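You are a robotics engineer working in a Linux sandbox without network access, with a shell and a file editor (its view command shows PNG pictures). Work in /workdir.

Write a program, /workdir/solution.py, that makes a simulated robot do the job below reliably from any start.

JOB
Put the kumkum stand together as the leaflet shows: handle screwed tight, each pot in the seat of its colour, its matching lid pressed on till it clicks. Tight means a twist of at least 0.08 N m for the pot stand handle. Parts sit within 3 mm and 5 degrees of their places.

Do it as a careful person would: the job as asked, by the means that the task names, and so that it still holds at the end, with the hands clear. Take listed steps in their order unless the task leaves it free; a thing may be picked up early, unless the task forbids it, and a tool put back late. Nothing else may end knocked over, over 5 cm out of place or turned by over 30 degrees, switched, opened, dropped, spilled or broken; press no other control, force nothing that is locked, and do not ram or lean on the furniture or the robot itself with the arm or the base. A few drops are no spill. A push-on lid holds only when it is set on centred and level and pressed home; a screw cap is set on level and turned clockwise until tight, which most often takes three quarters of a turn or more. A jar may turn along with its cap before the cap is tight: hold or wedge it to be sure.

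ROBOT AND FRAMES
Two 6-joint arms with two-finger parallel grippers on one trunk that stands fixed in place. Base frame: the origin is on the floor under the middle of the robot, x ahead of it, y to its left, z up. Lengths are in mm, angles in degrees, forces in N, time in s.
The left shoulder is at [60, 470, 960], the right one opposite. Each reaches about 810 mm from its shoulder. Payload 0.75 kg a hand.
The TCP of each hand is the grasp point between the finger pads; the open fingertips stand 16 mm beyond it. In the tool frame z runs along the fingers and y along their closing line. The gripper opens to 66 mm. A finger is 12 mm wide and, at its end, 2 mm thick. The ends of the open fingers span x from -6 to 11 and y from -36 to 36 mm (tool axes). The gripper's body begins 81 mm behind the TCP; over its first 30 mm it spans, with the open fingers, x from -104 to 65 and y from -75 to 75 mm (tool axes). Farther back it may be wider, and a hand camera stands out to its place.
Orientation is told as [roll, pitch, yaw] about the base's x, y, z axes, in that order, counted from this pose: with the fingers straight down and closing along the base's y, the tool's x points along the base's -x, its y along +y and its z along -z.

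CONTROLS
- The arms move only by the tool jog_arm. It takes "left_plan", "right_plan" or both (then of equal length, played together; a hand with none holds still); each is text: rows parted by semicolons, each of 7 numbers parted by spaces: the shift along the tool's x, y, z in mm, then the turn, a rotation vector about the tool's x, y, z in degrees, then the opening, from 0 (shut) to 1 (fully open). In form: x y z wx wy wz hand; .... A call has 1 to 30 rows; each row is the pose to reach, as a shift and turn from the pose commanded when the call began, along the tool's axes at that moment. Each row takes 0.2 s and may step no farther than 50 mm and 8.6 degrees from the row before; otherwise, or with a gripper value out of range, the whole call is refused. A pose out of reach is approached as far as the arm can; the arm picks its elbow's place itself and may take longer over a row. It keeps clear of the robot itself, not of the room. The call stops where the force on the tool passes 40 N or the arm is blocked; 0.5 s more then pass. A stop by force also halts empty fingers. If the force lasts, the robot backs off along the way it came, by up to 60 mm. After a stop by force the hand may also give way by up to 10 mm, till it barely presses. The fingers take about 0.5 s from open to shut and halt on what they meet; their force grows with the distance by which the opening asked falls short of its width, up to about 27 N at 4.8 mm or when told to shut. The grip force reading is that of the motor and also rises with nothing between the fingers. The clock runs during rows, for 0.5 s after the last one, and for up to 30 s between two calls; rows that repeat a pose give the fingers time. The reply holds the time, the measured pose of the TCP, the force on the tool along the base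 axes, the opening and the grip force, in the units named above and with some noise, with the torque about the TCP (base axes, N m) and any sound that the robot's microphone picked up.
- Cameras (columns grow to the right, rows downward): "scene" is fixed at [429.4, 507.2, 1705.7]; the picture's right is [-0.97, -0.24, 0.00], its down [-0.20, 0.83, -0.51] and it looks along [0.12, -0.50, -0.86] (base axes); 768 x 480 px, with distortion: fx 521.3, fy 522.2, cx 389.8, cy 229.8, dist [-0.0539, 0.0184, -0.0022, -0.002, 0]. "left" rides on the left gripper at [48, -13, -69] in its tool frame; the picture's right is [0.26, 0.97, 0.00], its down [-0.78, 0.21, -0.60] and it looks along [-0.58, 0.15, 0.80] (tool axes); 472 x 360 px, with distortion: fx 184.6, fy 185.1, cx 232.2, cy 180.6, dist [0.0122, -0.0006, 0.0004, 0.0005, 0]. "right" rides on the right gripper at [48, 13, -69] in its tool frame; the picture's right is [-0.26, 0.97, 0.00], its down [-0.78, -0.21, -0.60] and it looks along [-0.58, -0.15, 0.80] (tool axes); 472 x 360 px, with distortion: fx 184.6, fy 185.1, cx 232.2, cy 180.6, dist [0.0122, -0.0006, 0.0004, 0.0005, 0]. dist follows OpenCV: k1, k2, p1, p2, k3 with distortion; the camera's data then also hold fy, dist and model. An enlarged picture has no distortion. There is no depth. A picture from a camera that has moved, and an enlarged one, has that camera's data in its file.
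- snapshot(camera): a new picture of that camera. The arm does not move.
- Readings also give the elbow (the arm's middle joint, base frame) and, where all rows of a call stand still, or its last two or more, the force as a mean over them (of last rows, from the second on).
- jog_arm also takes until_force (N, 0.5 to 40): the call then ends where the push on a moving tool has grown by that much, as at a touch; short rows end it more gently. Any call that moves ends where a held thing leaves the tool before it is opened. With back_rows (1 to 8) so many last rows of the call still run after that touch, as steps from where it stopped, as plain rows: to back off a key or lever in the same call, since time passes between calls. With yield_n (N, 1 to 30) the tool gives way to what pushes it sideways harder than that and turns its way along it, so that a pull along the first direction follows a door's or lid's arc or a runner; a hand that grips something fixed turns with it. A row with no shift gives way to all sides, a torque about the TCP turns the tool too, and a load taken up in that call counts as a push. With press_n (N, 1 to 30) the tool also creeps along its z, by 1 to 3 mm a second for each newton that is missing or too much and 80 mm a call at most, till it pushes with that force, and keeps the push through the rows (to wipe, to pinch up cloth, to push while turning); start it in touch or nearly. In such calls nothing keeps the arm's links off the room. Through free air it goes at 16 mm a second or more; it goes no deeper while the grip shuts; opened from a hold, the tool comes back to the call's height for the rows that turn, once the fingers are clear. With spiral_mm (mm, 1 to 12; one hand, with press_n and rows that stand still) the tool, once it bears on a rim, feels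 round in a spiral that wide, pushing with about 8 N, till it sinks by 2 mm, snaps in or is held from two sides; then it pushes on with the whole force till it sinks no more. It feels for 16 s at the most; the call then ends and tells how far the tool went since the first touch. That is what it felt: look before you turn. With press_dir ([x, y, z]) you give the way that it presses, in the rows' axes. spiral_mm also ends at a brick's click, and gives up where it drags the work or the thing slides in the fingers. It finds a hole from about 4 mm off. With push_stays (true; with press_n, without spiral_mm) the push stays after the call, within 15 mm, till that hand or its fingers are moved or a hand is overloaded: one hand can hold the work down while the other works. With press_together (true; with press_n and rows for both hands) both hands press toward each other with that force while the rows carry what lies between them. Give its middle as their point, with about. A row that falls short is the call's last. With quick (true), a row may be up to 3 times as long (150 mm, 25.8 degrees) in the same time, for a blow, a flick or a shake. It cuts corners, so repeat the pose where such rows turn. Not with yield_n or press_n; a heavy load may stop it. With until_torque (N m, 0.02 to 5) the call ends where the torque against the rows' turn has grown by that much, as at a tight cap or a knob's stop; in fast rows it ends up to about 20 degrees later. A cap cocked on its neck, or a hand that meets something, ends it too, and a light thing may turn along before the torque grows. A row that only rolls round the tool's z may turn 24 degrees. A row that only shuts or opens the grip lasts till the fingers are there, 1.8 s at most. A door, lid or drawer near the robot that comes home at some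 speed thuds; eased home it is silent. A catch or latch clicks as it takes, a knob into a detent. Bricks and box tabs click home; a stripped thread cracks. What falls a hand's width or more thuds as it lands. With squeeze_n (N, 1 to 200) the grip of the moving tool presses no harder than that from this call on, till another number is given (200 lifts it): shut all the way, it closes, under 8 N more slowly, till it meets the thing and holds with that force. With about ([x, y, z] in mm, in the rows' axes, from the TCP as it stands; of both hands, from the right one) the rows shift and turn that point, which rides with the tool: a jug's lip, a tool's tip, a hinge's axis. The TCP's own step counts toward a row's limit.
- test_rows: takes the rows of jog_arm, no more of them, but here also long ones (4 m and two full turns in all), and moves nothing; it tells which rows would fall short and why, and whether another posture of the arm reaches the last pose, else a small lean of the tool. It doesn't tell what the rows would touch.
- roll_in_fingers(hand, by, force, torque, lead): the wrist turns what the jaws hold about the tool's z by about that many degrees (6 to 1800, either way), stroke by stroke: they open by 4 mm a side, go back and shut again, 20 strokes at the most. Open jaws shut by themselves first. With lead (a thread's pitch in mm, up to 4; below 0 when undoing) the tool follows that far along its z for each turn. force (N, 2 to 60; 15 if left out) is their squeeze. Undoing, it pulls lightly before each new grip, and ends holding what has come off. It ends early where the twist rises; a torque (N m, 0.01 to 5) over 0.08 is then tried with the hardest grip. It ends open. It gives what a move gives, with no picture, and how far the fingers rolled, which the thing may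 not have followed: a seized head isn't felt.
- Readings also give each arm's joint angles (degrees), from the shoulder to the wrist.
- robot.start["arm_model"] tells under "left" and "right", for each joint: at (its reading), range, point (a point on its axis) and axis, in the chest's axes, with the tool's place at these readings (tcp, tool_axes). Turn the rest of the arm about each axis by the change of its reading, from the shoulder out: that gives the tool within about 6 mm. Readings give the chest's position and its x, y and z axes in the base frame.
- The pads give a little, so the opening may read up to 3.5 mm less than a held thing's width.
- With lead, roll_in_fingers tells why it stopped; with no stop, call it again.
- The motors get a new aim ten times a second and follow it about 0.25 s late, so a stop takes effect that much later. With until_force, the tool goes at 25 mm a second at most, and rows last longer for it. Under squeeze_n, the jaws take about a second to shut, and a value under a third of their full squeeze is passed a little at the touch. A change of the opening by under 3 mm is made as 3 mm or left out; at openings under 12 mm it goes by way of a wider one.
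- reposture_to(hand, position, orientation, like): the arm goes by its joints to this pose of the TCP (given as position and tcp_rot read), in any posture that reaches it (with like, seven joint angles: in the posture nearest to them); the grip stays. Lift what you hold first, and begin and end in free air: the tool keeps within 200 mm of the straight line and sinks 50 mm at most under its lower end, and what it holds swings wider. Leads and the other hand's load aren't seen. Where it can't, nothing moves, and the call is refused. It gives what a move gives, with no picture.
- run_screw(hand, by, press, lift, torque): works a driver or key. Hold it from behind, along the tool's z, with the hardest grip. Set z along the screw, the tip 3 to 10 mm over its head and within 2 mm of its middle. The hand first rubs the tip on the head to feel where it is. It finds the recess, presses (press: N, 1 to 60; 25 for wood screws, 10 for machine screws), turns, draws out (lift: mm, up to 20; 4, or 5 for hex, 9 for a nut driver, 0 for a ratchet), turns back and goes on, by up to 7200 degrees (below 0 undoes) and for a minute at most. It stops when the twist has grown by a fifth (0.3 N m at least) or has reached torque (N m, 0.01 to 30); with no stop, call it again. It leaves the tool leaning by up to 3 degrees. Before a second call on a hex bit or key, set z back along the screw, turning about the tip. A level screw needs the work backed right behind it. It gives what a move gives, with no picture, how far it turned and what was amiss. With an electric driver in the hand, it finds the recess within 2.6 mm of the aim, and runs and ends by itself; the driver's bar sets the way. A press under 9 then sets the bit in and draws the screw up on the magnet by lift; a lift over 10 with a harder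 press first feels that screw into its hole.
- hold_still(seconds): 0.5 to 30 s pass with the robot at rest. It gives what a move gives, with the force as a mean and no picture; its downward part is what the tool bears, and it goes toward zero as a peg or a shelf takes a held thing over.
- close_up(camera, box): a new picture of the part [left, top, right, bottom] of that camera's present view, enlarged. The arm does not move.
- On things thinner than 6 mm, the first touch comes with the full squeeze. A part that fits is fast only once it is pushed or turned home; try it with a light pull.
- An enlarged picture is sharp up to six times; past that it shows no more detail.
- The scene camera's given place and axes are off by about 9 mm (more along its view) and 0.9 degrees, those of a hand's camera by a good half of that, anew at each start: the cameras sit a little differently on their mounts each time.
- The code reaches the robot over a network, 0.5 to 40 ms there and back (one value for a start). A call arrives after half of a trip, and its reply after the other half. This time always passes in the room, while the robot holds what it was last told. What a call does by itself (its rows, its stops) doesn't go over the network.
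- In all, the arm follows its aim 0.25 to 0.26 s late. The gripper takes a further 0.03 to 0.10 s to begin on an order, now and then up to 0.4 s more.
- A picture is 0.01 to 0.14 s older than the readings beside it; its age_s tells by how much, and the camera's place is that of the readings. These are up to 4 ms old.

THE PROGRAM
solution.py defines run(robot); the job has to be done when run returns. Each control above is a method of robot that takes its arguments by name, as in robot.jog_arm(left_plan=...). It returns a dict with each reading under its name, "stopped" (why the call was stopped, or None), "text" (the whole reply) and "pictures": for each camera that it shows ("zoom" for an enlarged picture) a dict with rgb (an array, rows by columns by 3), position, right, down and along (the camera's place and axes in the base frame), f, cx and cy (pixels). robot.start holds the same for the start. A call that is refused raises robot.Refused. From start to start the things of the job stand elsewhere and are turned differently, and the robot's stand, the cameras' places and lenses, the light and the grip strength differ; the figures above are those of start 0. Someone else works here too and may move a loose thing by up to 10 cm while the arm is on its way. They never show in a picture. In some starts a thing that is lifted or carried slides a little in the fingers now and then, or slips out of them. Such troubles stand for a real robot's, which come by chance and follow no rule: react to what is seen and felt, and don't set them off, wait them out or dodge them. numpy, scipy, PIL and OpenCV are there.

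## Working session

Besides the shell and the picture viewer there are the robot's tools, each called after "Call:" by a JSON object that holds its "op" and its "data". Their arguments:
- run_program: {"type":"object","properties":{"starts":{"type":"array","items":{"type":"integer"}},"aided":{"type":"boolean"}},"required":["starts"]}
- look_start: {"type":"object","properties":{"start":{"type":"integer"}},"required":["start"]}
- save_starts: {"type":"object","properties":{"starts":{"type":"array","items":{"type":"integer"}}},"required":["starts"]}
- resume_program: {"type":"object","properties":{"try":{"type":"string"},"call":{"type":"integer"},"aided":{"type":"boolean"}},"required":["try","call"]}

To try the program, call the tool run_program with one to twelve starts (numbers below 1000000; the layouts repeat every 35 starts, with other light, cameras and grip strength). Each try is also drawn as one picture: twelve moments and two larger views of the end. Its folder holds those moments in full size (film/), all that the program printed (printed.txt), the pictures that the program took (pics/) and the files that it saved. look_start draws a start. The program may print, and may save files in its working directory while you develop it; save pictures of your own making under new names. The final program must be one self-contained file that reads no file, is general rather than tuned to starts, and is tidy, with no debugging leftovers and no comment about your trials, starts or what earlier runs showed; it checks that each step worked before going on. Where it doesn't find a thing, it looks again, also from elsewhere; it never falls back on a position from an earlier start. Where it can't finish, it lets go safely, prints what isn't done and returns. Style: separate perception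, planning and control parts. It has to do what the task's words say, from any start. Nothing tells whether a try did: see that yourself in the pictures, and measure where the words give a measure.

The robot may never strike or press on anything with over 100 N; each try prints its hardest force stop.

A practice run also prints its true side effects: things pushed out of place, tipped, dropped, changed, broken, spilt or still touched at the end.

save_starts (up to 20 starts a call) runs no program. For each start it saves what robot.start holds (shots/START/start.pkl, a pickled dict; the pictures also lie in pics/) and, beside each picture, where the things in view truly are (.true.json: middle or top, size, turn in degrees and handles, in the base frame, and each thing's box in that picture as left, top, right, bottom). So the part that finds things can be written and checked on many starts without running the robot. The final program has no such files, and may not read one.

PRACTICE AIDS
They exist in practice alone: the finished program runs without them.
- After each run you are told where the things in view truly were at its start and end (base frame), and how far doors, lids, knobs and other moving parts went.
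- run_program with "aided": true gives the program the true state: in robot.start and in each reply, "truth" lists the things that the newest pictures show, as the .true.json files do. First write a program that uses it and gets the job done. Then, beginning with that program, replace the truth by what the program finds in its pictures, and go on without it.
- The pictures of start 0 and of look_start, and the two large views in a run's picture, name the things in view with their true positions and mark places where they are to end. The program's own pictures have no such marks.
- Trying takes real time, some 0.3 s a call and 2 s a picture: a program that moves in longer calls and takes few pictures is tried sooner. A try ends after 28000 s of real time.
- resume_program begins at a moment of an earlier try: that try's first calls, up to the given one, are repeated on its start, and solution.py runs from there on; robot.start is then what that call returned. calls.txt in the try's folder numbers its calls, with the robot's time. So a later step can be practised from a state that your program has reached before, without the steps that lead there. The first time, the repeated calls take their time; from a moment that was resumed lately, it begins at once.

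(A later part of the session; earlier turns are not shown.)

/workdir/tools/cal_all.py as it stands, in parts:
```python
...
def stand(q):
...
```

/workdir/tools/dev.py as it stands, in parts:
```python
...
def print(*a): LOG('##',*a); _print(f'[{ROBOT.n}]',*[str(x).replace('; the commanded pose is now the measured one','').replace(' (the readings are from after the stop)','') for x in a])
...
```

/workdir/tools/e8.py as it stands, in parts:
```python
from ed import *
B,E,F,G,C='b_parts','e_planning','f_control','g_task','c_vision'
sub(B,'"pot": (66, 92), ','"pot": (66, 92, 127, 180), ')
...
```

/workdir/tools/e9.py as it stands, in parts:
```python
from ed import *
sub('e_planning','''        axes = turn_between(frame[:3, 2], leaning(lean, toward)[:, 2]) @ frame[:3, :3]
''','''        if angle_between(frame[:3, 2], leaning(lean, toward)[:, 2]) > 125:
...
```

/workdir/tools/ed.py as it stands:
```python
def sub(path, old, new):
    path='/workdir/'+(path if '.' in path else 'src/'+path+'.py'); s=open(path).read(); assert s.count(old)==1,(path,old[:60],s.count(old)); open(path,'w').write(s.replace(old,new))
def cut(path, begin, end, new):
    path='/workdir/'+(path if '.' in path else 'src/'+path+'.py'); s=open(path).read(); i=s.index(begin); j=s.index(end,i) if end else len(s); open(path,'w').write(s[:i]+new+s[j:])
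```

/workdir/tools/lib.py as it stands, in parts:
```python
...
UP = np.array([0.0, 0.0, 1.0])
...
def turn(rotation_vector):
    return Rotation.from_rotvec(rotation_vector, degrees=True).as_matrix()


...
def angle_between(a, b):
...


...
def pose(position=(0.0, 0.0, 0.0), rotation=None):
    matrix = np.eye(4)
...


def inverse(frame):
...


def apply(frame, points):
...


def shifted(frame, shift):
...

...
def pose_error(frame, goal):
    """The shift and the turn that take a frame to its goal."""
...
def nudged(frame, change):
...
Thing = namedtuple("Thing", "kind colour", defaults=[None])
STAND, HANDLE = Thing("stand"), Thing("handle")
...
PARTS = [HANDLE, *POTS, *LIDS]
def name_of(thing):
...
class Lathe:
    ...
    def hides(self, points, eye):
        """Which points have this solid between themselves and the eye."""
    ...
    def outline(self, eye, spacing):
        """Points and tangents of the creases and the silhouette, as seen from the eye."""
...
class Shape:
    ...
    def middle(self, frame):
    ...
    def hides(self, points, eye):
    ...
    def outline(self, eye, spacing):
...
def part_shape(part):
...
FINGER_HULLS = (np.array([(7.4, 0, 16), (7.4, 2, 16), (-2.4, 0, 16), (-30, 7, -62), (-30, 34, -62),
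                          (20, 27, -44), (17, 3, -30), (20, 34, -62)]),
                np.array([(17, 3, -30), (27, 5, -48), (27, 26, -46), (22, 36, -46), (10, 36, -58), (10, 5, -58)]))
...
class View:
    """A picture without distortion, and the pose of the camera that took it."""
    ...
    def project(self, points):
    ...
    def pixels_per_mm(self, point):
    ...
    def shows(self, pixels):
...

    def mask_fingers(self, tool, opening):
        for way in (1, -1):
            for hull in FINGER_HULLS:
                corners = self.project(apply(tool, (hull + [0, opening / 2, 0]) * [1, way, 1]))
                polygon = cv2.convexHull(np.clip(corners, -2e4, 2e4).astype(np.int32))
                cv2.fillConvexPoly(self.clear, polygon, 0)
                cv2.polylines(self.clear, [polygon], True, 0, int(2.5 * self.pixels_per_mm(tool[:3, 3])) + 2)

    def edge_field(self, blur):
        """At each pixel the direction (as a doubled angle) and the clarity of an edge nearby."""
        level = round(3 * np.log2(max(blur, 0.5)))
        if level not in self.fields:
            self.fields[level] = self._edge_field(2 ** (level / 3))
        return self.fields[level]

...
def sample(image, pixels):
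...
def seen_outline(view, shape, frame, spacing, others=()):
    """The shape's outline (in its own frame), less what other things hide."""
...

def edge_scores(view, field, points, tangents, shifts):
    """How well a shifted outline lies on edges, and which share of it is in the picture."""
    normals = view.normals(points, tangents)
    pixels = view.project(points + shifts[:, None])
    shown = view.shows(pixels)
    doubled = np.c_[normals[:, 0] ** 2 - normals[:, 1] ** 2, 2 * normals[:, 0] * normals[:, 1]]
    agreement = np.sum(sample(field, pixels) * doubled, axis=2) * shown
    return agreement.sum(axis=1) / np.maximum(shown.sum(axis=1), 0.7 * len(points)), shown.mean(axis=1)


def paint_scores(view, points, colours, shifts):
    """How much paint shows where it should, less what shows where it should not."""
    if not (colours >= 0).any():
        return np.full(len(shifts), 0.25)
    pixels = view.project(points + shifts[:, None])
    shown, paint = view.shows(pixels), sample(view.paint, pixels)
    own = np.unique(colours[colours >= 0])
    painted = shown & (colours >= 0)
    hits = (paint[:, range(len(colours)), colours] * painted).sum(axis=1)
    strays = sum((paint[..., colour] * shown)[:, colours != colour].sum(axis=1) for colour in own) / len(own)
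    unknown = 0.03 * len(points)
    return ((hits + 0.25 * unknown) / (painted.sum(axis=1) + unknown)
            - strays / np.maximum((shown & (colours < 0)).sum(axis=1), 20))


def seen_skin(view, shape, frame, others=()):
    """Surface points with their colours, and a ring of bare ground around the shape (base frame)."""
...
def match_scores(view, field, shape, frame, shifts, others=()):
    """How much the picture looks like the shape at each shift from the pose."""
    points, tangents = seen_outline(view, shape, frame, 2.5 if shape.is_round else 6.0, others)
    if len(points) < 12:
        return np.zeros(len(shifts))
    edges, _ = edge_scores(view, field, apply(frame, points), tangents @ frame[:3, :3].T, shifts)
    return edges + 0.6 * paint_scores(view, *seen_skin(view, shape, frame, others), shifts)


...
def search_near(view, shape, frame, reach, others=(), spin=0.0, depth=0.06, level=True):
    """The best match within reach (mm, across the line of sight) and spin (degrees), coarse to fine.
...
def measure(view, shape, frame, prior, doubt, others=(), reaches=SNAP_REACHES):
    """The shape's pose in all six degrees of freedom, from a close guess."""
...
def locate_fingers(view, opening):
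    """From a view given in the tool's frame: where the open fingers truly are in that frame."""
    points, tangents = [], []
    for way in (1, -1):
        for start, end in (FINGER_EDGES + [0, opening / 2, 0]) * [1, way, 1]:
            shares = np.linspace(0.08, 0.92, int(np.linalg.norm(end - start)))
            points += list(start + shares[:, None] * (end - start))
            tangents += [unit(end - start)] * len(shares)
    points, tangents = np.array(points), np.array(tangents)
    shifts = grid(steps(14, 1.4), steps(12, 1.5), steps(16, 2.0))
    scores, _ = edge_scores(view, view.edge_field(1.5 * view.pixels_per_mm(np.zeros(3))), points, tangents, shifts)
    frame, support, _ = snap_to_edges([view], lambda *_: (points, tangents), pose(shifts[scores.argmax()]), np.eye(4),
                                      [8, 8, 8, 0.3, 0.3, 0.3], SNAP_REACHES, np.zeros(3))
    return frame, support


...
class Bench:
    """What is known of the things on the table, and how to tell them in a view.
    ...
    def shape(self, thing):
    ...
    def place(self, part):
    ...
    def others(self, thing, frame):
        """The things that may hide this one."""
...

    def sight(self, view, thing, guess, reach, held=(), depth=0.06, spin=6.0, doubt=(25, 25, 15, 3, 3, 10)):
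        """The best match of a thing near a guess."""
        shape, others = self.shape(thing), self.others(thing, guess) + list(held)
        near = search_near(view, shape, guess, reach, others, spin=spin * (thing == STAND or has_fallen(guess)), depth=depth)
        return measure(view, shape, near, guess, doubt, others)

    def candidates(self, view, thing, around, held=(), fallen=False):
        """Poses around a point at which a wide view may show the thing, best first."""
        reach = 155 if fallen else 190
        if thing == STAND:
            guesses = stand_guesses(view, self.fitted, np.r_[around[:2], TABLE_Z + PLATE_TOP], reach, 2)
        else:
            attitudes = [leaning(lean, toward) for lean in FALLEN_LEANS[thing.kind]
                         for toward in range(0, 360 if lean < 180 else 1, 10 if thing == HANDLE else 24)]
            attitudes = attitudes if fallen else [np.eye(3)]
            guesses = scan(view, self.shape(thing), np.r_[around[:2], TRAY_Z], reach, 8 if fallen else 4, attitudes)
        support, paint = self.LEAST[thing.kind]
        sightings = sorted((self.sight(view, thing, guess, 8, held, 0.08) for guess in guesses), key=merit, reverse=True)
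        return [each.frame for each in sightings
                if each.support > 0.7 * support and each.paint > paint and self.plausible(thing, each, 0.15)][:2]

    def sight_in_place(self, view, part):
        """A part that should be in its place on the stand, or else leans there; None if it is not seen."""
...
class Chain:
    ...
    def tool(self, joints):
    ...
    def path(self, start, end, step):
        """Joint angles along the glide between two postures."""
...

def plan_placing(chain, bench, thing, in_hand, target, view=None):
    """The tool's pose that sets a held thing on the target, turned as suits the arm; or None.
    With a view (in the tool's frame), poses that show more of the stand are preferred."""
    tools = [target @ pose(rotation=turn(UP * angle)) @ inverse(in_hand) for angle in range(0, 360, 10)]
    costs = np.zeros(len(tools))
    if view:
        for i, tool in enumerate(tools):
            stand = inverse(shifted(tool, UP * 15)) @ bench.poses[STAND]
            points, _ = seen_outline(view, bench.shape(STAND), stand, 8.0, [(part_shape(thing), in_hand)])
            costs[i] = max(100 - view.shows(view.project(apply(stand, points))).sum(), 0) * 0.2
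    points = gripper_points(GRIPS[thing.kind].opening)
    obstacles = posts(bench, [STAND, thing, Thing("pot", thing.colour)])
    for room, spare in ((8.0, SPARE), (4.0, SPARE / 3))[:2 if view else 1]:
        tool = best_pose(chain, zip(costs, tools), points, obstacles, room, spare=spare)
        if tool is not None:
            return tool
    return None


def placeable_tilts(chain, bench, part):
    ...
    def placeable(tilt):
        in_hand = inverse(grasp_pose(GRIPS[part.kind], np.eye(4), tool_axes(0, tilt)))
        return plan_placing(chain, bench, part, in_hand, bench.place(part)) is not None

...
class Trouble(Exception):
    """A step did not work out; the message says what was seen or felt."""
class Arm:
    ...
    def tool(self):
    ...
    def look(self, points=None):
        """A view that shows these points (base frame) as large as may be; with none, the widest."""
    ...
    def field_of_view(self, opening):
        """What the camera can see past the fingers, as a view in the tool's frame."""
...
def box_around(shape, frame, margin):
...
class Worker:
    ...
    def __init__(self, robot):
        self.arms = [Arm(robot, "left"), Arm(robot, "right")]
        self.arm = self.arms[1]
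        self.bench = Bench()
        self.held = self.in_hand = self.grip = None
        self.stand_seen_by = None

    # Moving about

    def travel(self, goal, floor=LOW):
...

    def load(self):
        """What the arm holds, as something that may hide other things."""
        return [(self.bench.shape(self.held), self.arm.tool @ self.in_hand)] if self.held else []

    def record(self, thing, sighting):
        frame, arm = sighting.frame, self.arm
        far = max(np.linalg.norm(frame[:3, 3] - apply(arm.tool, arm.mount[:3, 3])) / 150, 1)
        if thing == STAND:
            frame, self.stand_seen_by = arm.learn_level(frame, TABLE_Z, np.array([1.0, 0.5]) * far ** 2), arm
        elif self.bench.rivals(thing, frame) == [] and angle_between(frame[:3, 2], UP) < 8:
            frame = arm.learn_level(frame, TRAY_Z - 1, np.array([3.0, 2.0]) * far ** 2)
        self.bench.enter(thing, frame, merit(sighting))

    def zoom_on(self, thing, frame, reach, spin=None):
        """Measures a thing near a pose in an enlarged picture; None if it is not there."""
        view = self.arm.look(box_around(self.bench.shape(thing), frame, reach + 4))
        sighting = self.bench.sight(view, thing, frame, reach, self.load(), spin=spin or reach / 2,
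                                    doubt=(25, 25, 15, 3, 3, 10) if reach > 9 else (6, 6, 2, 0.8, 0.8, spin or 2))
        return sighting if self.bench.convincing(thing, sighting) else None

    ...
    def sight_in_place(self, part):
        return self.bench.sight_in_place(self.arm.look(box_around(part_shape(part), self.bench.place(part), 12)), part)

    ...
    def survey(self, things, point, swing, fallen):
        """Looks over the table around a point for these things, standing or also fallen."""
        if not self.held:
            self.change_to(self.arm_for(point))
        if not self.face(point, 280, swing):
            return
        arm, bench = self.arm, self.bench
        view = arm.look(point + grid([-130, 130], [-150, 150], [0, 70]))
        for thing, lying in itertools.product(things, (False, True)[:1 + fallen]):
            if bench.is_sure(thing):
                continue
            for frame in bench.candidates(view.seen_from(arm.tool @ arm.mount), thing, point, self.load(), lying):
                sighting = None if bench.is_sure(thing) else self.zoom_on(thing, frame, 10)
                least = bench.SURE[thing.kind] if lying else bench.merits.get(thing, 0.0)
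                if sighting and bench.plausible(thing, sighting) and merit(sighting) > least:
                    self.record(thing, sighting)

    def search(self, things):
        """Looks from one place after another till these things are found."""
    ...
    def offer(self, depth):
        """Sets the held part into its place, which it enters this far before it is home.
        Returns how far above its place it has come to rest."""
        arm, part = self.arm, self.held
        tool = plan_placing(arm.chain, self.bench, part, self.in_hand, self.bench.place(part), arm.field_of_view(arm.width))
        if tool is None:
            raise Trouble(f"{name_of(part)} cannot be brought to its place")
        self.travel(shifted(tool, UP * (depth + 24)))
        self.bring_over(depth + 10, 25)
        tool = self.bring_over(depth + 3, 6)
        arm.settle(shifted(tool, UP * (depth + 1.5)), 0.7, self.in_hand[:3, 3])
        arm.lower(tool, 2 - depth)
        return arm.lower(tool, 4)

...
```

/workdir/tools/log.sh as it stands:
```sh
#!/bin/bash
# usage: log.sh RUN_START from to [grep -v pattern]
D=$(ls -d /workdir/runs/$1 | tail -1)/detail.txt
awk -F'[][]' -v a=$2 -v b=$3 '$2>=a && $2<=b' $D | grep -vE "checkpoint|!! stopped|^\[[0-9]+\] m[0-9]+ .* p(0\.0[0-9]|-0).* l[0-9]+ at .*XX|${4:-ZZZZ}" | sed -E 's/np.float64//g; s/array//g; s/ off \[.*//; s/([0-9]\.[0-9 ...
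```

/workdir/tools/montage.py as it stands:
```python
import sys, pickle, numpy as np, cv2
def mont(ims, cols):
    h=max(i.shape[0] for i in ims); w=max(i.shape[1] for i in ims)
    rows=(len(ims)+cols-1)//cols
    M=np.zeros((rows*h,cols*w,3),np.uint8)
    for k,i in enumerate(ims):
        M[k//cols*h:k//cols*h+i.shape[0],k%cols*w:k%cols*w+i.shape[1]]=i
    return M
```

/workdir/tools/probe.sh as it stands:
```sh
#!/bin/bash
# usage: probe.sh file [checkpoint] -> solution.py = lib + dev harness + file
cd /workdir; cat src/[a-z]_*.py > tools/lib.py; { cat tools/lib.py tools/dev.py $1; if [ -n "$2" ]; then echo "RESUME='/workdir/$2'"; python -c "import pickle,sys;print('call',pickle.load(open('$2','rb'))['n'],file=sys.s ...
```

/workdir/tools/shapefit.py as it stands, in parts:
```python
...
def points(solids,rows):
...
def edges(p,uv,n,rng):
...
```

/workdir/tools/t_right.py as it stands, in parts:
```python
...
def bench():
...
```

Call:
{"op": "run_program", "data": {"starts": [3,8,9,15]}}

```text
start 3: the program ran to its end; ended at 744 s after 506 calls; force stops 0; side effects: none; picture: runs/045_start3/film.png
truly, at the start (base frame, mm): three-seat pot stand middle [539.0, 15.0, 754.0], turned -77.0 degrees; red powder pot middle [474.0, 276.0, 762.0], turned -73.0 degrees; yellow powder pot middle [548.0, 298.0, 762.0], turned -73.0 degrees; green powder pot middle [500.0, 190.0, 762.0], turned -73.0 degrees; pot stand handle middle [545.0, -244.0, 791.0], turned -93.0 degrees; red pot lid middle [467.0, -240.0, 763.0], turned -93.0 degrees; yellow pot lid middle [473.0, -150.0, 763.0], turned -93.0 degrees; green pot lid middle [551.0, -154.0, 763.0], turned -93.0 degrees; pot lid tray middle [508.0, -197.0, 748.0], turned -93.0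 degrees; powder pot tray middle [523.0, 244.0, 746.0], turned -73.0 degrees
truly, at the end (base frame, mm): three-seat pot stand middle [328.0, 5.0, 754.0], turned -83.0 degrees; red powder pot middle [283.0, 45.0, 768.0], turned -137.0 degrees; yellow powder pot middle [294.0, -46.0, 768.0], turned -26.0 degrees; green powder pot middle [368.0, 10.0, 768.0], turned 176.0 degrees; pot stand handle middle [315.0, 3.0, 803.0], turned -96.0 degrees; red pot lid middle [283.0, 45.0, 797.0], turned -153.0 degrees; yellow pot lid middle [294.0, -46.0, 797.0], turned -72.0 degrees; green pot lid middle [368.0, 10.0, 797.0], turned 20.0 degrees; powder pot tray middle [523.0, 244.0, 746.0], turned -73.0 degrees; pot lid tray middle [507.0, -197.0, 748.0], turned -94.0 degrees
[506] The kumkum stand is put together.
[506] real 641

start 8: the program ran to its end; ended at 719 s after 474 calls; force stops 0; side effects: none; picture: runs/045_start8/film.png
truly, at the start (base frame, mm): three-seat pot stand middle [513.0, 33.0, 754.0], turned -92.0 degrees; red powder pot middle [475.0, 294.0, 762.0], turned -93.0 degrees; yellow powder pot middle [553.0, 290.0, 762.0], turned -93.0 degrees; green powder pot middle [470.0, 204.0, 762.0], turned -93.0 degrees; pot stand handle middle [561.0, -237.0, 791.0], turned -98.0 degrees; red pot lid middle [484.0, -226.0, 763.0], turned -98.0 degrees; yellow pot lid middle [496.0, -137.0, 763.0], turned -98.0 degrees; green pot lid middle [573.0, -147.0, 763.0], turned -98.0 degrees; pot lid tray middle [528.0, -187.0, 748.0], turned -98.0 degrees; powder pot tray middle [510.0, 247.0, 746.0], turned -93.0 degrees; kumkum stand leaflet middle [760.0, 3.0, 873.0], turned -83.0 degrees
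truly, at the end (base frame, mm): three-seat pot stand middle [318.0, -1.0, 754.0], turned -90.0 degrees; red powder pot middle [278.0, 44.0, 768.0], turned -156.0 degrees; yellow powder pot middle [278.0, -48.0, 768.0], turned -52.0 degrees; green powder pot middle [358.0, -2.0, 768.0], turned 146.0 degrees; pot stand handle middle [305.0, -1.0, 803.0], turned -68.0 degrees; red pot lid middle [278.0, 44.0, 797.0], turned -163.0 degrees; yellow pot lid middle [278.0, -48.0, 797.0], turned -72.0 degrees; green pot lid middle [358.0, -2.0, 797.0], turned 22.0 degrees; powder pot tray middle [510.0, 247.0, 746.0], turned -93.0 degrees; pot lid tray middle [526.0, -187.0, 748.0], turned -98.0 degrees
[474] The kumkum stand is put together.
[474] real 612

start 9: the program ran to its end; ended at 915 s after 586 calls; force stops 0; side effects: none; picture: runs/045_start9/film.png
truly, at the start (base frame, mm): three-seat pot stand middle [580.0, 10.0, 754.0], turned -88.0 degrees; red powder pot middle [529.0, 252.0, 762.0], turned -91.0 degrees; yellow powder pot middle [607.0, 250.0, 762.0], turned -91.0 degrees; green powder pot middle [527.0, 162.0, 762.0], turned -91.0 degrees; pot stand handle middle [594.0, -298.0, 791.0], turned -97.0 degrees; red pot lid middle [516.0, -288.0, 763.0], turned -97.0 degrees; yellow pot lid middle [527.0, -199.0, 763.0], turned -97.0 degrees; green pot lid middle [605.0, -209.0, 763.0], turned -97.0 degrees; pot lid tray middle [559.0, -248.0, 748.0], turned -97.0 degrees
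truly, at the end (base frame, mm): three-seat pot stand middle [342.0, 16.0, 754.0], turned -98.0 degrees; red powder pot middle [309.0, 67.0, 768.0], turned -137.0 degrees; yellow powder pot middle [296.0, -24.0, 768.0], turned -61.0 degrees; green powder pot middle [381.0, 11.0, 768.0], turned 144.0 degrees; pot stand handle middle [329.0, 18.0, 803.0], turned -74.0 degrees; red pot lid middle [515.0, -288.0, 763.0], turned -97.0 degrees; yellow pot lid middle [527.0, -199.0, 763.0], turned -97.0 degrees; green pot lid middle [308.0, -219.0, 758.0], turned 12.0 degrees; pot lid tray middle [558.0, -248.0, 748.0], turned -97.0 degrees; powder pot tray middle [566.0, 206.0, 746.0], turned -91.0 degrees
[345] Trouble: the stand is not seen where it was
[386] Trouble: the stand is not seen where it was
[427] Trouble: the stand is not seen where it was
[469] Trouble: the stand is not seen where it was
[509] Trouble: the stand is not seen where it was
[552] Trouble: the stand is not seen where it was
[586] Not done: press on the green lid; press on the yellow lid; press on the red lid; draw the hands clear
[586] real 760

start 15: the program ran to its end; ended at 735 s after 496 calls; force stops 0; side effects: none; picture: runs/045_start15/film.png
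truly, at the start (base frame, mm): three-seat pot stand middle [570.0, -78.0, 754.0], turned -80.0 degrees; red powder pot middle [532.0, 195.0, 762.0], turned -90.0 degrees; yellow powder pot middle [610.0, 195.0, 762.0], turned -90.0 degrees; green powder pot middle [532.0, 105.0, 762.0], turned -90.0 degrees; pot stand handle middle [616.0, -334.0, 791.0], turned -89.0 degrees; red pot lid middle [538.0, -335.0, 763.0], turned -89.0 degrees; yellow pot lid middle [536.0, -245.0, 763.0], turned -89.0 degrees; green pot lid middle [614.0, -244.0, 763.0], turned -89.0 degrees; pot lid tray middle [575.0, -290.0, 748.0], turned -89.0 degrees; powder pot tray middle [570.0, 150.0, 746.0], turned -90.0 degrees
truly, at the end (base frame, mm): three-seat pot stand middle [327.0, 13.0, 754.0], turned -88.0 degrees; red powder pot middle [286.0, 58.0, 768.0], turned -142.0 degrees; yellow powder pot middle [288.0, -34.0, 768.0], turned -49.0 degrees; green powder pot middle [367.0, 14.0, 768.0], turned 156.0 degrees; pot stand handle middle [314.0, 13.0, 803.0], turned -63.0 degrees; red pot lid middle [286.0, 58.0, 797.0], turned -117.0 degrees; yellow pot lid middle [288.0, -34.0, 797.0], turned -50.0 degrees; green pot lid middle [367.0, 14.0, 797.0], turned 28.0 degrees; pot lid tray middle [575.0, -290.0, 748.0], turned -89.0 degrees; powder pot tray middle [570.0, 150.0, 746.0], turned -90.0 degrees
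[496] The kumkum stand is put together.
[496] real 626
```

```bash
cd /workdir; W=150 tools/log.sh 045_start9 318 388 "route|settle" | grep -v -E "^\[(34[6-9]|35[0-9]|36[0-9])\] m" | head -70
```

```text
[318] m120 stand s0.63 p0.43 l1988 at [312. 11.1 739.6] d [0.3 -0.2 0. -0.3 -0.4 0. ]
[318] record the stand 0.85 [311.8 11.5 739.7] -10
[319] m121 green r23 s0.82 p0.59 l408 at [363.7 1.6 751. ] d [-0.2 -0.3 0.1 0. 0.2 2.1]
[319] m122 green r23 s0.82 p0.59 l408 at [363.7 1.6 751. ] d [-0.2 -0.3 0.1 -0. 0.2 2.1]
[319] > press_lid the green lid
[319] > bring_stand 
[319] > park 
[323] > search ['stand']
[323] > survey ['stand'] [311.8 11.5 745. ]
[325] m123 stand s0.70 p0.60 l2412 at [329.4 19.6 739.6] d [-0. 0.5 -0.4 -0.2 -0.4 -0. ]
[325] m124 stand s0.70 p0.60 l2412 at [329.4 19.6 739.6] d [-1.4 -0.3 -0.4 -0.2 -0.4 -0.1]
[326] m125 stand s0.75 p0.61 l2430 at [329.7 19.6 740.3] d [0.3 -0.1 0.7 0.2 -0. 0.1]
[326] record the stand 1.05 [329.7 19.5 740.2] -6
[326] > pick_up the green lid
[326] > take the green lid
[326] grasp (([603.1, -204.1, 780.9]), 12, ([26.1, 55.7, 54.5, -0. , 57.8, -0. ]))
[329] grip 65.9 0.0
[330] m126 green r23 s0.93 p0.84 l233 at [608.7 -211.6 743. ] d [5.5 -7.4 0.4 -0. 0.5 0.6]
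[330] record the green lid 1.35 [608.7 -211.6 743.1] 1
[330] grasp (([608.7, -211.5, 781.4]), 12, ([25.2, 56.2, 53.5, -0. , 58.4, -0. ]))
[332] m127 green r23 s0.92 p0.89 l218 at [608. -211.3 743.4] d [-0.6 0.2 0.3 0.1 -0.1 0. ]
[332] record the green lid 1.37 [608. -211.3 743.5] 1
[333] grip 35.9 0.1
[339] grip 12.6 33.2
[341] m128 green r23 s0.91 p0.91 l139 at [8.9 -0.1 38.8] d [0.1 -0. 0. 0.2 0.1 -0.2]
[341] > offer 
[344] m129 green r23 s0.84 p0.84 l136 at [8.9 -0.3 38.1] d [0. -0.2 -0.7 0.9 -0.6 -0.7]
[345] m130 stand s0.18 p0.12 l540 at [343.6 9.4 743. ] d [13.9 -10. 2.8 0.7 -0.1 -6.4]
[345] ## Trouble: the stand is not seen where it was
[345] > free_hand 
[347] > search ['stand']
[347] > survey ['stand'] [329.7 19.5 745. ]
[352] record the stand 1.09 [329.8 19.5 739.4] -6
[352] > set_down 
[356] lower beyond -8.2 rest 9.1 err [-0.6 0.8 -9.1 0.1 0. 0. ]
[357] lower beyond -4.2 rest 5.1 err [-1.1 0.2 -5.1 -0.1 0.2 -0.1]
[358] lower beyond -0.2 rest 4.5 err [-1.4 -0.6 -4.5 -0.3 0.3 0.2]
[358] > let_go 
[360] grip 35.5 0.0
[362] grip 65.9 0.0
[362] > press_lid the green lid
[362] > bring_stand 
[362] > search ['green lid']
[362] > survey ['green lid'] [281.6 -159.2 745. ]
[367] record the green lid 1.34 [278.1 -157. 739.7] 0
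[367] > pick_up the green lid
[367] > take the green lid
[367] grasp (([277.9, -157.1, 778. ]), 12, ([51.7, 22.2, 121.6, 14.6, 26.9, -45.9]))
[370] grip 65.9 0.1
[371] m139 green r23 s0.86 p0.92 l234 at [281.5 -158.4 739.6] d [3.4 -1.4 -0.1 0. 0.2 -0.3]
[371] record the green lid 1.32 [281.9 -157.6 740. ] -0
[371] grasp (([281.8, -157.8, 778.3]), 12, ([51.2, 22.4, 121.2, 14.5, 27.2, -45.8]))
[373] m140 green r23 s0.86 p0.94 l218 at [281.8 -158.2 740.3] d [-0.1 -0.5 0.3 0.2 0. 0. ]
[373] record the green lid 1.33 [281.9 -157.9 740.6] -0
[374] grip 35.9 0.1
[379] grip 12.6 33.3
[381] m141 green r23 s0.90 p0.88 l133 at [7.2 0.1 37.4] d [-0.1 0. -0. 0.1 0.8 -0.1]
[381] > offer 
[385] m142 green r23 s0.85 p0.84 l128 at [7.1 0.1 36.1] d [-0.1 0. -1.4 0.6 -1.8 -0.4]
[386] m143 stand s0.40 p0.12 l534 at [337.5 11.1 738.3] d [7.7 -8.4 -1.1 -0.9 -0.3 -2. ]
[386] ## Trouble: the stand is not seen where it was
[386] > free_hand 
[388] > search ['stand']
[388] > survey ['stand'] [329.8 19.5 745. ]
```

```bash
cd /workdir/tools; grep -E "^\[(345|386|427|469|509|552)\] m" ../runs/045_start9/detail.txt | cut -c1-130; cat sheet.py; python sheet.py 045_start9 0.9 130 143 $(grep -E "^\[(427|469)\] m" ../runs/045_start9/detail.txt | sed -E 's/.* m([0-9]+) .*/\1/')
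```

```text
[345] m130 stand s0.18 p0.12 l540 at [343.6   9.4 743. ] d [ 13.9 -10.    2.8   0.7  -0.1  -6.4]
[386] m143 stand s0.40 p0.12 l534 at [337.5  11.1 738.3] d [ 7.7 -8.4 -1.1 -0.9 -0.3 -2. ]
[427] m156 stand s0.29 p0.21 l448 at [344.7  13.9 745.9] d [ 14.7  -6.5   5.6  -0.7  -2.  -10.6]
[469] m169 stand s0.44 p0.15 l498 at [336.9  11.2 743.6] d [ 6.5 -9.6  2.6 -0.8  0.8 -3.4]
[509] m182 stand s0.21 p0.25 l590 at [353.   26.4 741.9] d [ 22.7   6.2   0.4   0.1   1.7 -19.1]
[552] m195 stand s0.17 p0.25 l584 at [351.7  27.9 739.6] d [ 21.5   8.1  -1.7   0.7   1.2 -18.5]
import sys,cv2,glob
from montage import mont
d=sorted(glob.glob('/workdir/runs/'+sys.argv[1]+('' if '_' in sys.argv[1] else '*')))[-1]; sc=float(sys.argv[2]); ids=[]
for a in sys.argv[3:]: ids+=list(range(int(a.split('-')[0]),int(a.split('-')[-1])+1))
ims=[cv2.resize(cv2.imread(f'{d}/m{k:03d}.jpg'),None,fx=sc,fy=sc,interpolation=cv2.INTER_AREA) for k in ids]
cv2.imwrite('/workdir/view/a.png',mont(ims,min(len(ims),int(1450/472/sc))))
```

View /workdir/view/a.png

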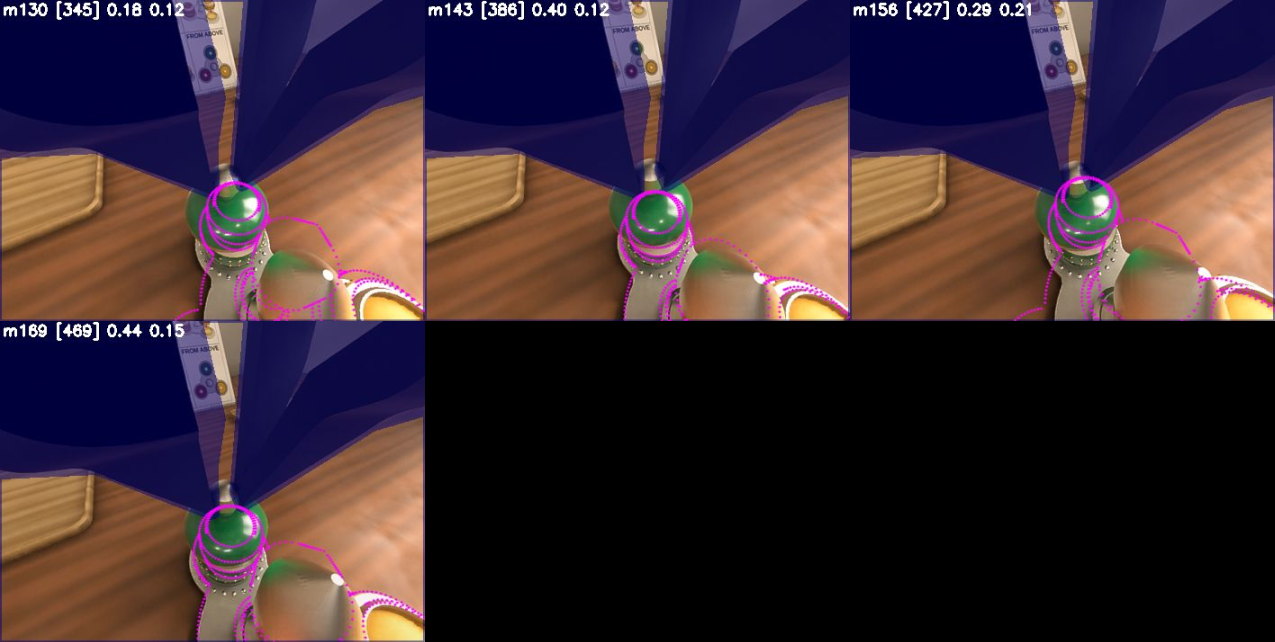

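```bash
cd /workdir/tools; cat > t_held.py <<'EOF'
import pickle,sys,time,glob
sys.path.insert(0,'/workdir/tools')
from lib import *
np.set_printoptions(suppress=True,precision=1)
import re
def bench_of(v):
    b=Bench(); b.fitted=tuple(Thing(*f) for f in v["fitted"])
    for k,f in v['poses'].items(): b.poses[Thing(*k)]=f; b.merits[Thing(*k)]=1.
    return b
IM=[]
for run in sys.argv[1:]:
    V=pickle.load(open(f'/workdir/runs/{run}/views.pkl','rb')); L=open(f'/workdir/runs/{run}/detail.txt').read()
    for v in V:
        m=re.search(rf'^\[{v["n"]}\] m\d+ stand (s\S+ p\S+ l\S+) at .* d \[(.*)\]',L,re.M)
        if not(m and v['held'] and v['held'][0] in('lid','pot')): continue
        b=bench_of(v); th=Thing(*v['held']); load=[(part_shape(th),v['tool']@v['in_hand'])]
        view=View(v['pic'],v['tool']@v['mount']); view.mask_fingers(v['tool'],v['width'])
        if hasattr(view,'mask'): view.mask_shape(*load[0])
        first=not(prev==v['n']-3 or prev==v['n']-4 or prev==v['n']-5) if 'prev' in dir() else True; prev=v['n']
        s=b.sight(view,STAND,b.poses[STAND],25,load,spin=12)
        s0=measure(view,b.shape(STAND),b.poses[STAND],b.poses[STAND],(25,25,15,3,3,10),load)
        print(run[4:],v['n'],th.kind,th.colour,m[1],'| new',f'{s.support:.2f} {s.paint:.2f} {s.length:.0f}',pose_error(b.poses[STAND],s.frame),f'| stay {s0.support:.2f} {s0.paint:.2f}',pose_error(b.poses[STAND],s0.frame)[:3])
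EOF
python t_held.py 045_start9 045_start15
```

```text
start9 219 pot red s0.70 p0.79 l722 | new 0.70 0.79 722 [-1.  -0.   0.2 -0.1  0.2 -0.2] | stay 0.69 0.79 [-0.9 -0.   0.2]
start9 225 pot red s0.71 p0.70 l826 | new 0.72 0.70 824 [-0.3  0.1 -0.2  0.   0.  -0. ] | stay 0.71 0.70 [-0.3  0.1 -0.2]
start9 262 pot yellow s0.66 p0.75 l962 | new 0.66 0.75 962 [ 3.  -0.5  0.9  0.1  0.1  0.1] | stay 0.31 0.55 [ 0.9  0.2 -1. ]
start9 265 pot yellow s0.74 p0.73 l992 | new 0.75 0.73 992 [-0.2  0.5 -0.1 -0.1  0.   0. ] | stay 0.74 0.73 [-0.2  0.5 -0.1]
start9 297 pot green s0.60 p0.43 l1220 | new 0.60 0.43 1220 [-2.8  1.  -2.  -0.3 -0.   0.3] | stay 0.53 0.42 [-2.3  0.9 -1.8]
start9 303 pot green s0.64 p0.39 l1214 | new 0.64 0.39 1212 [-0.1  0.3  0.3 -0.  -0.1 -0.1] | stay 0.62 0.39 [0.  0.3 0.2]
start9 345 lid green s0.18 p0.12 l540 | new 0.18 0.12 540 [ 13.9 -10.    2.8   0.7  -0.1  -6.4] | stay 0.38 0.17 [0.3 0.3 2.2]
start9 351 lid green s0.71 p0.67 l878 | new 0.70 0.67 880 [-0.2 -0.4 -1.7 -0.   0.9 -0. ] | stay 0.70 0.67 [-0.2 -0.4 -1.6]
start9 352 lid green s0.75 p0.68 l884 | new 0.74 0.68 884 [-0.1 -0.2 -1.   0.1  0.9 -0. ] | stay 0.74 0.68 [-0.1 -0.2 -1. ]
start9 386 lid green s0.40 p0.12 l534 | new 0.40 0.12 534 [ 7.7 -8.4 -1.1 -0.9 -0.3 -2. ] | stay 0.40 0.17 [ 0.  -0.6  2. ]
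start9 392 lid green s0.74 p0.58 l890 | new 0.74 0.58 890 [ 0.3  1.3  0.4 -0.1  0.2  0. ] | stay 0.62 0.57 [-0.8 -2.9  3.9]
start9 393 lid green s0.76 p0.64 l874 | new 0.76 0.64 874 [ 0.2  1.   1.1  0.1 -0.   0. ] | stay 0.76 0.64 [0.2 0.9 1.1]
start9 427 lid green s0.29 p0.21 l448 | new 0.29 0.21 448 [ 14.7  -6.5   5.6  -0.7  -2.  -10.6] | stay 0.35 0.17 [ 0.  -0.7  2.4]
start9 433 lid green s0.69 p0.64 l862 | new 0.69 0.66 860 [ 0.5  0.7  0.4 -0.1  0.3  0. ] | stay 0.70 0.64 [0.5 0.9 0.3]
start9 434 lid green s0.75 p0.66 l848 | new 0.76 0.66 852 [ 0.6  0.8  0.9  0.   0.  -0. ] | stay 0.74 0.64 [0.6 1.1 0.7]
start9 469 lid green s0.44 p0.15 l498 | new 0.44 0.15 498 [ 6.5 -9.6  2.6 -0.8  0.8 -3.4] | stay 0.30 0.16 [0.1 0.6 0.1]
start9 475 lid green s0.72 p0.64 l918 | new 0.72 0.64 918 [ 0.3 -0.4  0.7 -0.3  0.1 -0.1] | stay 0.73 0.64 [ 0.3 -0.4  0.7]
start9 476 lid green s0.76 p0.69 l896 | new 0.76 0.69 896 [ 0.3 -0.1  1.  -0.1 -0.1 -0. ] | stay 0.75 0.69 [ 0.3 -0.   0.9]
start9 509 lid green s0.21 p0.25 l590 | new 0.62 0.27 536 [ 3.4 -8.  -1.2  0.3  0.5  0.8] | stay 0.35 0.17 [-0.1  0.6  3.2]
start9 515 lid green s0.72 p0.64 l896 | new 0.71 0.64 896 [ 0.1  0.1 -0.4 -0.2  0.2 -0.1] | stay 0.71 0.64 [ 0.1 -0.  -0.3]
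start9 516 lid green s0.76 p0.66 l872 | new 0.75 0.66 870 [ 0.1  0.3  0.2  0.1 -0.1  0. ] | stay 0.76 0.66 [0.1 0.2 0.3]
start9 552 lid green s0.17 p0.25 l584 | new 0.68 0.23 580 [ 3.1 -7.9  3.5 -0.7  0.5  0.5] | stay 0.37 0.17 [-0.1  0.4 -1.8]
start9 558 lid green s0.38 p0.38 l1156 | new 0.74 0.60 922 [ 0.1  0.3  0.2 -0.1  0.3 -0.1] | stay 0.72 0.60 [0.1 0.4 0.1]
start9 559 lid green s0.39 p0.39 l1062 | new 0.74 0.60 892 [ 0.   0.2  0.6 -0.  -0.  -0.1] | stay 0.74 0.60 [0.  0.2 0.6]
start9 561 lid green s0.63 p0.23 l786 | new 0.62 0.23 784 [-4.1  2.1  0.   1.7  0.6 -0.3] | stay 0.45 0.24 [-0.4  2.8 -1.5]
start9 564 lid green s0.15 p0.07 l1052 | new 0.00 0.25 0 [ 0. -0.  0. -0.  0.  0.] | stay 0.00 0.25 [ 0. -0.  0.]
start9 568 lid green s0.33 p0.60 l394 | new 0.85 0.31 132 [-9.4 -8.9 -0.6  0.8  0.3 -1.7] | stay 0.25 0.22 [-1.5 -9.8  5.4]
start9 573 lid green s0.64 p0.59 l1210 | new 0.64 0.59 1208 [-6.6  0.5 -1.1 -0.3 -0.4 -0.3] | stay 0.35 0.38 [ 0.7  5.2 -3. ]
start9 574 lid green s0.71 p0.54 l1236 | new 0.70 0.54 1236 [-6.9  0.6 -0.7 -0.3 -0.3 -0.1] | stay 0.29 0.39 [ 0.6  3.4 -1.2]
start15 232 pot red s0.68 p0.58 l834 | new 0.68 0.58 834 [ 2.7  0.2  0.1 -0.5  0.1 -0.4] | stay 0.43 0.55 [1.2 0.5 0.8]
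start15 238 pot red s0.70 p0.47 l820 | new 0.71 0.47 820 [ 0.4  0.2  0.1  0.  -0.  -0.2] | stay 0.71 0.47 [0.4 0.1 0.1]
start15 271 pot yellow s0.56 p0.59 l1022 | new 0.56 0.59 1022 [ 4.9  1.9 -1.3  0.6  0.6  0.7] | stay 0.35 0.55 [ 1.4 -0.3  0.2]
start15 277 pot yellow s0.58 p0.68 l1042 | new 0.62 0.67 1040 [ 0.  -0.5  0.6 -0.1 -0.2 -0.6] | stay 0.68 0.66 [-0.1 -0.5  0.6]
start15 311 pot green s0.63 p0.53 l1016 | new 0.63 0.53 1016 [-3.2  0.9  0.4 -1.2  0.4  0.2] | stay 0.31 0.58 [0.1 0.1 0.3]
start15 314 pot green s0.60 p0.53 l1128 | new 0.60 0.53 1132 [ 0.1  0.2 -0.9  0.3 -0.9  0.1] | stay 0.60 0.53 [ 0.1  0.2 -0.9]
start15 324 pot green s0.63 p0.57 l1060 | new 0.63 0.57 1060 [-0.3 -0.5  1.1 -0.4  0.9 -0.1] | stay 0.55 0.59 [ 0.1 -0.2  0.4]
start15 330 pot green s0.60 p0.55 l1100 | new 0.62 0.54 1098 [ 0.4  0.2 -0.6  0.6 -1.3  0. ] | stay 0.62 0.54 [ 0.4  0.2 -0.6]
start15 387 lid green s0.50 p0.53 l1306 | new 0.50 0.53 1306 [-0.6 -2.6 -0.6  0.1  1.  -0. ] | stay 0.24 0.40 [-0.8 -1.2 -2. ]
start15 393 lid green s0.52 p0.52 l1264 | new 0.52 0.52 1264 [-0.2  0.3 -0.3  0.1  0.2  0.1] | stay 0.51 0.52 [-0.2  0.3 -0.3]
start15 426 lid yellow s0.53 p0.49 l910 | new 0.53 0.49 910 [ 0.6  2.2  0.6 -0.  -0.7  0. ] | stay 0.46 0.41 [ 0.8  2.9 -1.2]
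start15 429 lid yellow s0.54 p0.49 l934 | new 0.54 0.49 934 [-0.1 -0.1 -0.2 -0.1  0.1  0.2] | stay 0.54 0.49 [-0.1 -0.1 -0.2]
start15 468 lid red s0.50 p0.60 l1200 | new 0.50 0.60 1200 [ 2.2 -1.6 -0.  -0.4  1.2 -0.2] | stay 0.30 0.54 [-0.9  0.2  0.3]
start15 474 lid red s0.53 p0.60 l1186 | new 0.54 0.60 1182 [ 0.7 -0.4 -0.3 -0.1  0.  -0.1] | stay 0.51 0.59 [ 0.7 -0.4 -0.2]
```

```bash
cd /workdir/tools; cat > e10.py <<'EOF'
from ed import *
cut('c_vision','    def mask_fingers','    def edge_field','''    def mask(self, points, margin):
        """Leaves out what lies within the hull of these points, and this far (mm) around it."""
        polygon = cv2.convexHull(np.clip(self.project(points), -2e4, 2e4).astype(np.int32))
        cv2.fillConvexPoly(self.clear, polygon, 0)
        cv2.polylines(self.clear, [polygon], True, 0, int(2 * margin * self.pixels_per_mm(points[0])) + 2)

    def mask_fingers(self, tool, opening):
        for way, hull in itertools.product((1, -1), FINGER_HULLS):
            self.mask(apply(tool, (hull + [0, opening / 2, 0]) * [1, way, 1]), 1.4)

    def mask_shape(self, shape, frame):
        self.mask(apply(frame, shape.outline(apply(inverse(frame), self.eye), 3.0)[0]), 1.0)

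''')
EOF
python e10.py; cd ..; tools/probe.sh tools/none.py; cd tools; cat > t_held2.py <<'EOF'
import pickle,sys,time,glob,re
sys.path.insert(0,'/workdir/tools')
import lib
from lib import *
from multiprocessing import Pool
np.set_printoptions(suppress=True,precision=1)
def bench_of(v):
    b=Bench(); b.fitted=tuple(Thing(*f) for f in v["fitted"])
    for k,f in v['poses'].items(): b.poses[Thing(*k)]=f; b.merits[Thing(*k)]=1.
    return b
_es=lib.edge_scores
def es2(view, field, points, tangents, shifts):
    normals = view.normals(points, tangents)
    pixels = view.project(points + shifts[:, None])
    shown = view.shows(pixels)
    doubled = np.c_[normals[:, 0] ** 2 - normals[:, 1] ** 2, 2 * normals[:, 0] * normals[:, 1]]
    agreement = np.sum(sample(field, pixels) * doubled, axis=2) * shown
    n=shown.sum(axis=1)
    return agreement.sum(axis=1) / np.maximum(n, max(n.mean(),20)), 0
def job(a):
    run,v=a; b=bench_of(v); th=Thing(*v['held']); load=[(part_shape(th),v['tool']@v['in_hand'])]
    rng=np.random.default_rng(v['n']); G=[nudged(b.poses[STAND],np.r_[rng.normal(0,5,2),rng.normal(0,1.5),0,0,rng.normal(0,2)]*(k>0)) for k in range(4)]
    R=[]
    for mode in range(3):
        view=View(v['pic'],v['tool']@v['mount']); view.mask_fingers(v['tool'],v['width'])
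        if mode: view.mask_shape(*load[0])
        lib.edge_scores=es2 if mode==2 else _es
        R.append([b.sight(view,STAND,g,25,() if mode else load,spin=12) for g in G])
    best=max((s for r in R for s in r),key=lambda s:s.support)
    ok=[[np.linalg.norm(pose_error(s.frame,best.frame)[:3])<1.5 for s in r] for r in R]
    return run[4:],v['n'],tuple(th),[int(sum(o)) for o in ok],[f'{max(r,key=merit).support:.2f}/{max(r,key=merit).paint:.2f}/{max(r,key=merit).length:.0f}' for r in R[:2]]
J=[]
for run in sys.argv[1:]:
    V=pickle.load(open(f'/workdir/runs/{run}/views.pkl','rb')); L=open(f'/workdir/runs/{run}/detail.txt').read()
    for v in V:
        m=re.search(rf'^\[{v["n"]-4}\] > offer[^@]*?^\[{v["n"]}\] m\d+ stand|^\[{v["n"]-5}\] > offer[^@]*?^\[{v["n"]}\] m\d+ stand|^\[{v["n"]-6}\] > offer[^@]*?^\[{v["n"]}\] m\d+ stand',L,re.M)
        if m and v['held']: J.append((run,v))
with Pool(8) as p: O=p.map(job,J)
for o in O:
    if min(o[3])<4 or o[2][0]=='lid': print(*o)
print(len(O),np.sum([o[3] for o in O],axis=0))
EOF
nproc; time OMP_NUM_THREADS=1 python t_held2.py 045_start9 045_start15 045_start3 045_start8
```

```text
2
start9 345 ('lid', 'green') [0, 1, 1] ['0.40/0.17/496', '0.67/0.21/494']
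start9 386 ('lid', 'green') [0, 2, 2] ['0.40/0.12/534', '0.83/0.23/492']
start9 427 ('lid', 'green') [0, 3, 4] ['0.36/0.14/490', '0.75/0.26/490']
start9 469 ('lid', 'green') [1, 1, 1] ['0.69/0.24/552', '0.82/0.22/488']
start9 509 ('lid', 'green') [0, 1, 2] ['0.62/0.27/536', '0.81/0.26/488']
start9 552 ('lid', 'green') [2, 2, 3] ['0.79/0.23/570', '0.80/0.23/556']
start15 387 ('lid', 'green') [4, 4, 4] ['0.51/0.53/1308', '0.51/0.52/1254']
start15 426 ('lid', 'yellow') [4, 4, 4] ['0.53/0.49/900', '0.54/0.48/848']
start3 396 ('lid', 'green') [4, 4, 4] ['0.52/0.42/1346', '0.52/0.42/1294']
start3 436 ('lid', 'yellow') [4, 4, 4] ['0.55/0.48/1018', '0.56/0.47/950']
start3 477 ('lid', 'red') [4, 4, 4] ['0.54/0.53/1154', '0.54/0.53/1096']
start8 366 ('lid', 'green') [4, 4, 4] ['0.62/0.45/1254', '0.62/0.45/1204']
start8 405 ('lid', 'yellow') [4, 4, 4] ['0.65/0.43/818', '0.67/0.41/734']
start8 445 ('lid', 'red') [4, 4, 4] ['0.68/0.58/1014', '0.68/0.58/972']
23 [71 78 81]
real	2m6.442s
user	3m56.723s
sys	0m11.133s
```

```bash
cd /workdir/tools; sed -e '/^J=\[\]/,$d' t_held2.py > t_held3.py; cat >> t_held3.py <<'EOF'
V={v['n']:v for v in pickle.load(open('/workdir/runs/045_start9/views.pkl','rb'))}
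for n in (345,386,469):
    v=V[n]; b=bench_of(v); th=Thing(*v['held']); view=View(v['pic'],v['tool']@v['mount']); view.mask_fingers(v['tool'],v['width']); view.mask_shape(part_shape(th),v['tool']@v['in_hand'])
    g=b.poses[STAND]; sh=b.shape(STAND); lib.edge_scores=es2
    best=max((measure(view,sh,shifted(g,[x,y,0]),g,(25,25,15,3,3,10)) for x in (0,3,6) for y in (-10,-7,-4)),key=lambda s:s.support)
    near=search_near(view,sh,g,25,spin=12); near2=search_near(view,sh,g,13,spin=6)
    print(n,'eye',apply(inverse(g),view.eye),'ppm',view.pixels_per_mm(sh.middle(g)).round(1))
    for nm,f in(('true',best.frame),('near25',near),('near13',near2)):
        P,T=seen_outline(view,sh,f,6.); z=np.zeros((1,3))
        print('  ',nm,pose_error(g,f),[round(float(es2(view,view.edge_field(s*view.pixels_per_mm(sh.middle(g))),apply(f,P),T@f[:3,:3].T,z)[0][0]),2) for s in(2.8,1.4,.7)],'paint',paint_scores(view,*seen_skin(view,sh,f),z).round(2)*100,'shown',view.shows(view.project(apply(f,P))).sum(),len(P))
EOF
python t_held3.py
```

```text
345 eye [  4.   19.9 155.6] ppm 2.7
   true [ 3.2 -7.8  0.2 -1.2  0.1  1.1] [0.49, 0.5, 0.5] paint [20.] shown 81 301
   near25 [ 4.2 -6.2 -3.   0.  -0.  -1. ] [0.46, 0.49, 0.49] paint [25.] shown 84 305
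   near13 [ 4.1 -6.7 -1.  -0.   0.   0. ] [0.49, 0.51, 0.51] paint [24.] shown 80 300
386 eye [  3.1  19.7 154. ] ppm 2.7
   true [ 2.6 -6.6  2.4 -0.7  0.5  0.7] [0.49, 0.55, 0.59] paint [23.] shown 82 297
   near25 [ 3.2 -5.9  2.  -0.  -0.  -0. ] [0.48, 0.54, 0.56] paint [23.] shown 82 298
   near13 [ 2.8 -5.4  3.  -0.  -0.  -0. ] [0.47, 0.53, 0.54] paint [22.] shown 83 299
469 eye [  1.4  18.4 148.1] ppm 2.8
   true [ 2.6 -7.8  2.7 -0.8  0.3  0.6] [0.5, 0.57, 0.61] paint [22.] shown 82 300
   near25 [ 3.9 -7.7 -2.8 -0.   0.   0. ] [0.47, 0.5, 0.51] paint [24.] shown 81 296
   near13 [ 3.7 -8.   0.  -0.   0.   0. ] [0.49, 0.53, 0.54] paint [27.] shown 84 301
```

```bash
cd /workdir/tools; cat > e10.py <<'EOF'
from ed import *
cut('c_vision','def edge_scores','def paint_scores','''def edge_scores(view, field, points, tangents, shifts, whole=True):
    """How well a shifted outline lies on edges. With whole, most of it has to be in the picture."""
    normals = view.normals(points, tangents)
    pixels = view.project(points + shifts[:, None])
    shown = view.shows(pixels)
    doubled = np.c_[normals[:, 0] ** 2 - normals[:, 1] ** 2, 2 * normals[:, 0] * normals[:, 1]]
    agreement, counts = np.sum(sample(field, pixels) * doubled, axis=2) * shown, shown.sum(axis=1)
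    return agreement.sum(axis=1) / np.maximum(counts, 0.7 * len(points) if whole else max(counts.mean(), 40))


''')
sub('c_vision','edges, _ = edge_scores(view, field, apply(frame, points), tangents @ frame[:3, :3].T, shifts)','edges = edge_scores(view, field, apply(frame, points), tangents @ frame[:3, :3].T, shifts, shape.is_round)')
sub('c_vision','scores, _ = edge_scores(','scores = edge_scores(')
sub('c_vision','def sight(self, view, thing, guess, reach, held=(), depth','def sight(self, view, thing, guess, reach, depth')
sub('c_vision','self.others(thing, guess) + list(held)','self.others(thing, guess)')
sub('c_vision','def candidates(self, view, thing, around, held=(), fallen=False)','def candidates(self, view, thing, around, fallen)')
sub('c_vision','self.sight(view, thing, guess, 8, held, 0.08)','self.sight(view, thing, guess, 8, 0.08)')
cut('g_task','    def load(self):','    def record','''    def look(self, points):
        """A view of these points, less what a part in the fingers hides."""
        view = self.arm.look(points)
        if self.held in PARTS:
            view.mask_shape(part_shape(self.held), self.arm.tool @ self.in_hand)
        return view

''')
sub('g_task','view = self.arm.look(box_around(self.bench.shape(thing), frame, reach + 4))','view = self.look(box_around(self.bench.shape(thing), frame, reach + 4))')
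sub('g_task','reach, self.load(), spin=spin','reach, spin=spin')
sub('g_task','view = arm.look(point + grid','view = self.look(point + grid')
sub('g_task','thing, point, self.load(), lying)','thing, point, lying)')
sub('g_task','self.bench.sight_in_place(self.arm.look(','self.bench.sight_in_place(self.look(')
sub('g_task','''        self.stand_seen_by = None

''','''        self.stand_seen_by = None
        self.offers = {part: [] for part in PARTS}

''')
sub('g_task','''        tool = plan_placing(arm.chain, self.bench, part, self.in_hand, self.bench.place(part), arm.field_of_view(arm.width))
        if tool is None:
            raise Trouble(f"{name_of(part)} cannot be brought to its place")
''','''        tool = plan_placing(arm.chain, self.bench, part, self.in_hand, arm.field_of_view(arm.width), self.offers[part])
        if tool is None:
            raise Trouble(f"{name_of(part)} cannot be brought to its place")
        self.offers[part].append(tool)
''')
cut('e_planning','def plan_placing','    if view:','''def plan_placing(chain, bench, thing, in_hand, view=None, tried=()):
    """The tool's pose that sets a held part in its place, turned as suits the arm; or None. Poses
    unlike those tried are preferred and, with a view (in the tool's frame), those that show more
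    of the stand."""
    tools = [bench.place(thing) @ pose(rotation=turn(UP * angle)) @ inverse(in_hand) for angle in range(0, 360, 10)]
    costs = [8.0 * sum(angle_between(tool[:3, 1], other[:3, 1]) < 25 for other in tried) for tool in tools]
''')
sub('e_planning','costs[i] = max(100','costs[i] += max(100')
sub('e_planning','plan_placing(chain, bench, part, in_hand, bench.place(part))','plan_placing(chain, bench, part, in_hand)')
EOF
python e10.py; cd ..; grep -n "load()" src/*.py; tools/probe.sh tools/none.py runs/045_start9/ck_5_1.pkl; python tools/smoke.py | tail -3
```

```text
unbound set()call 319
first jog ok
```

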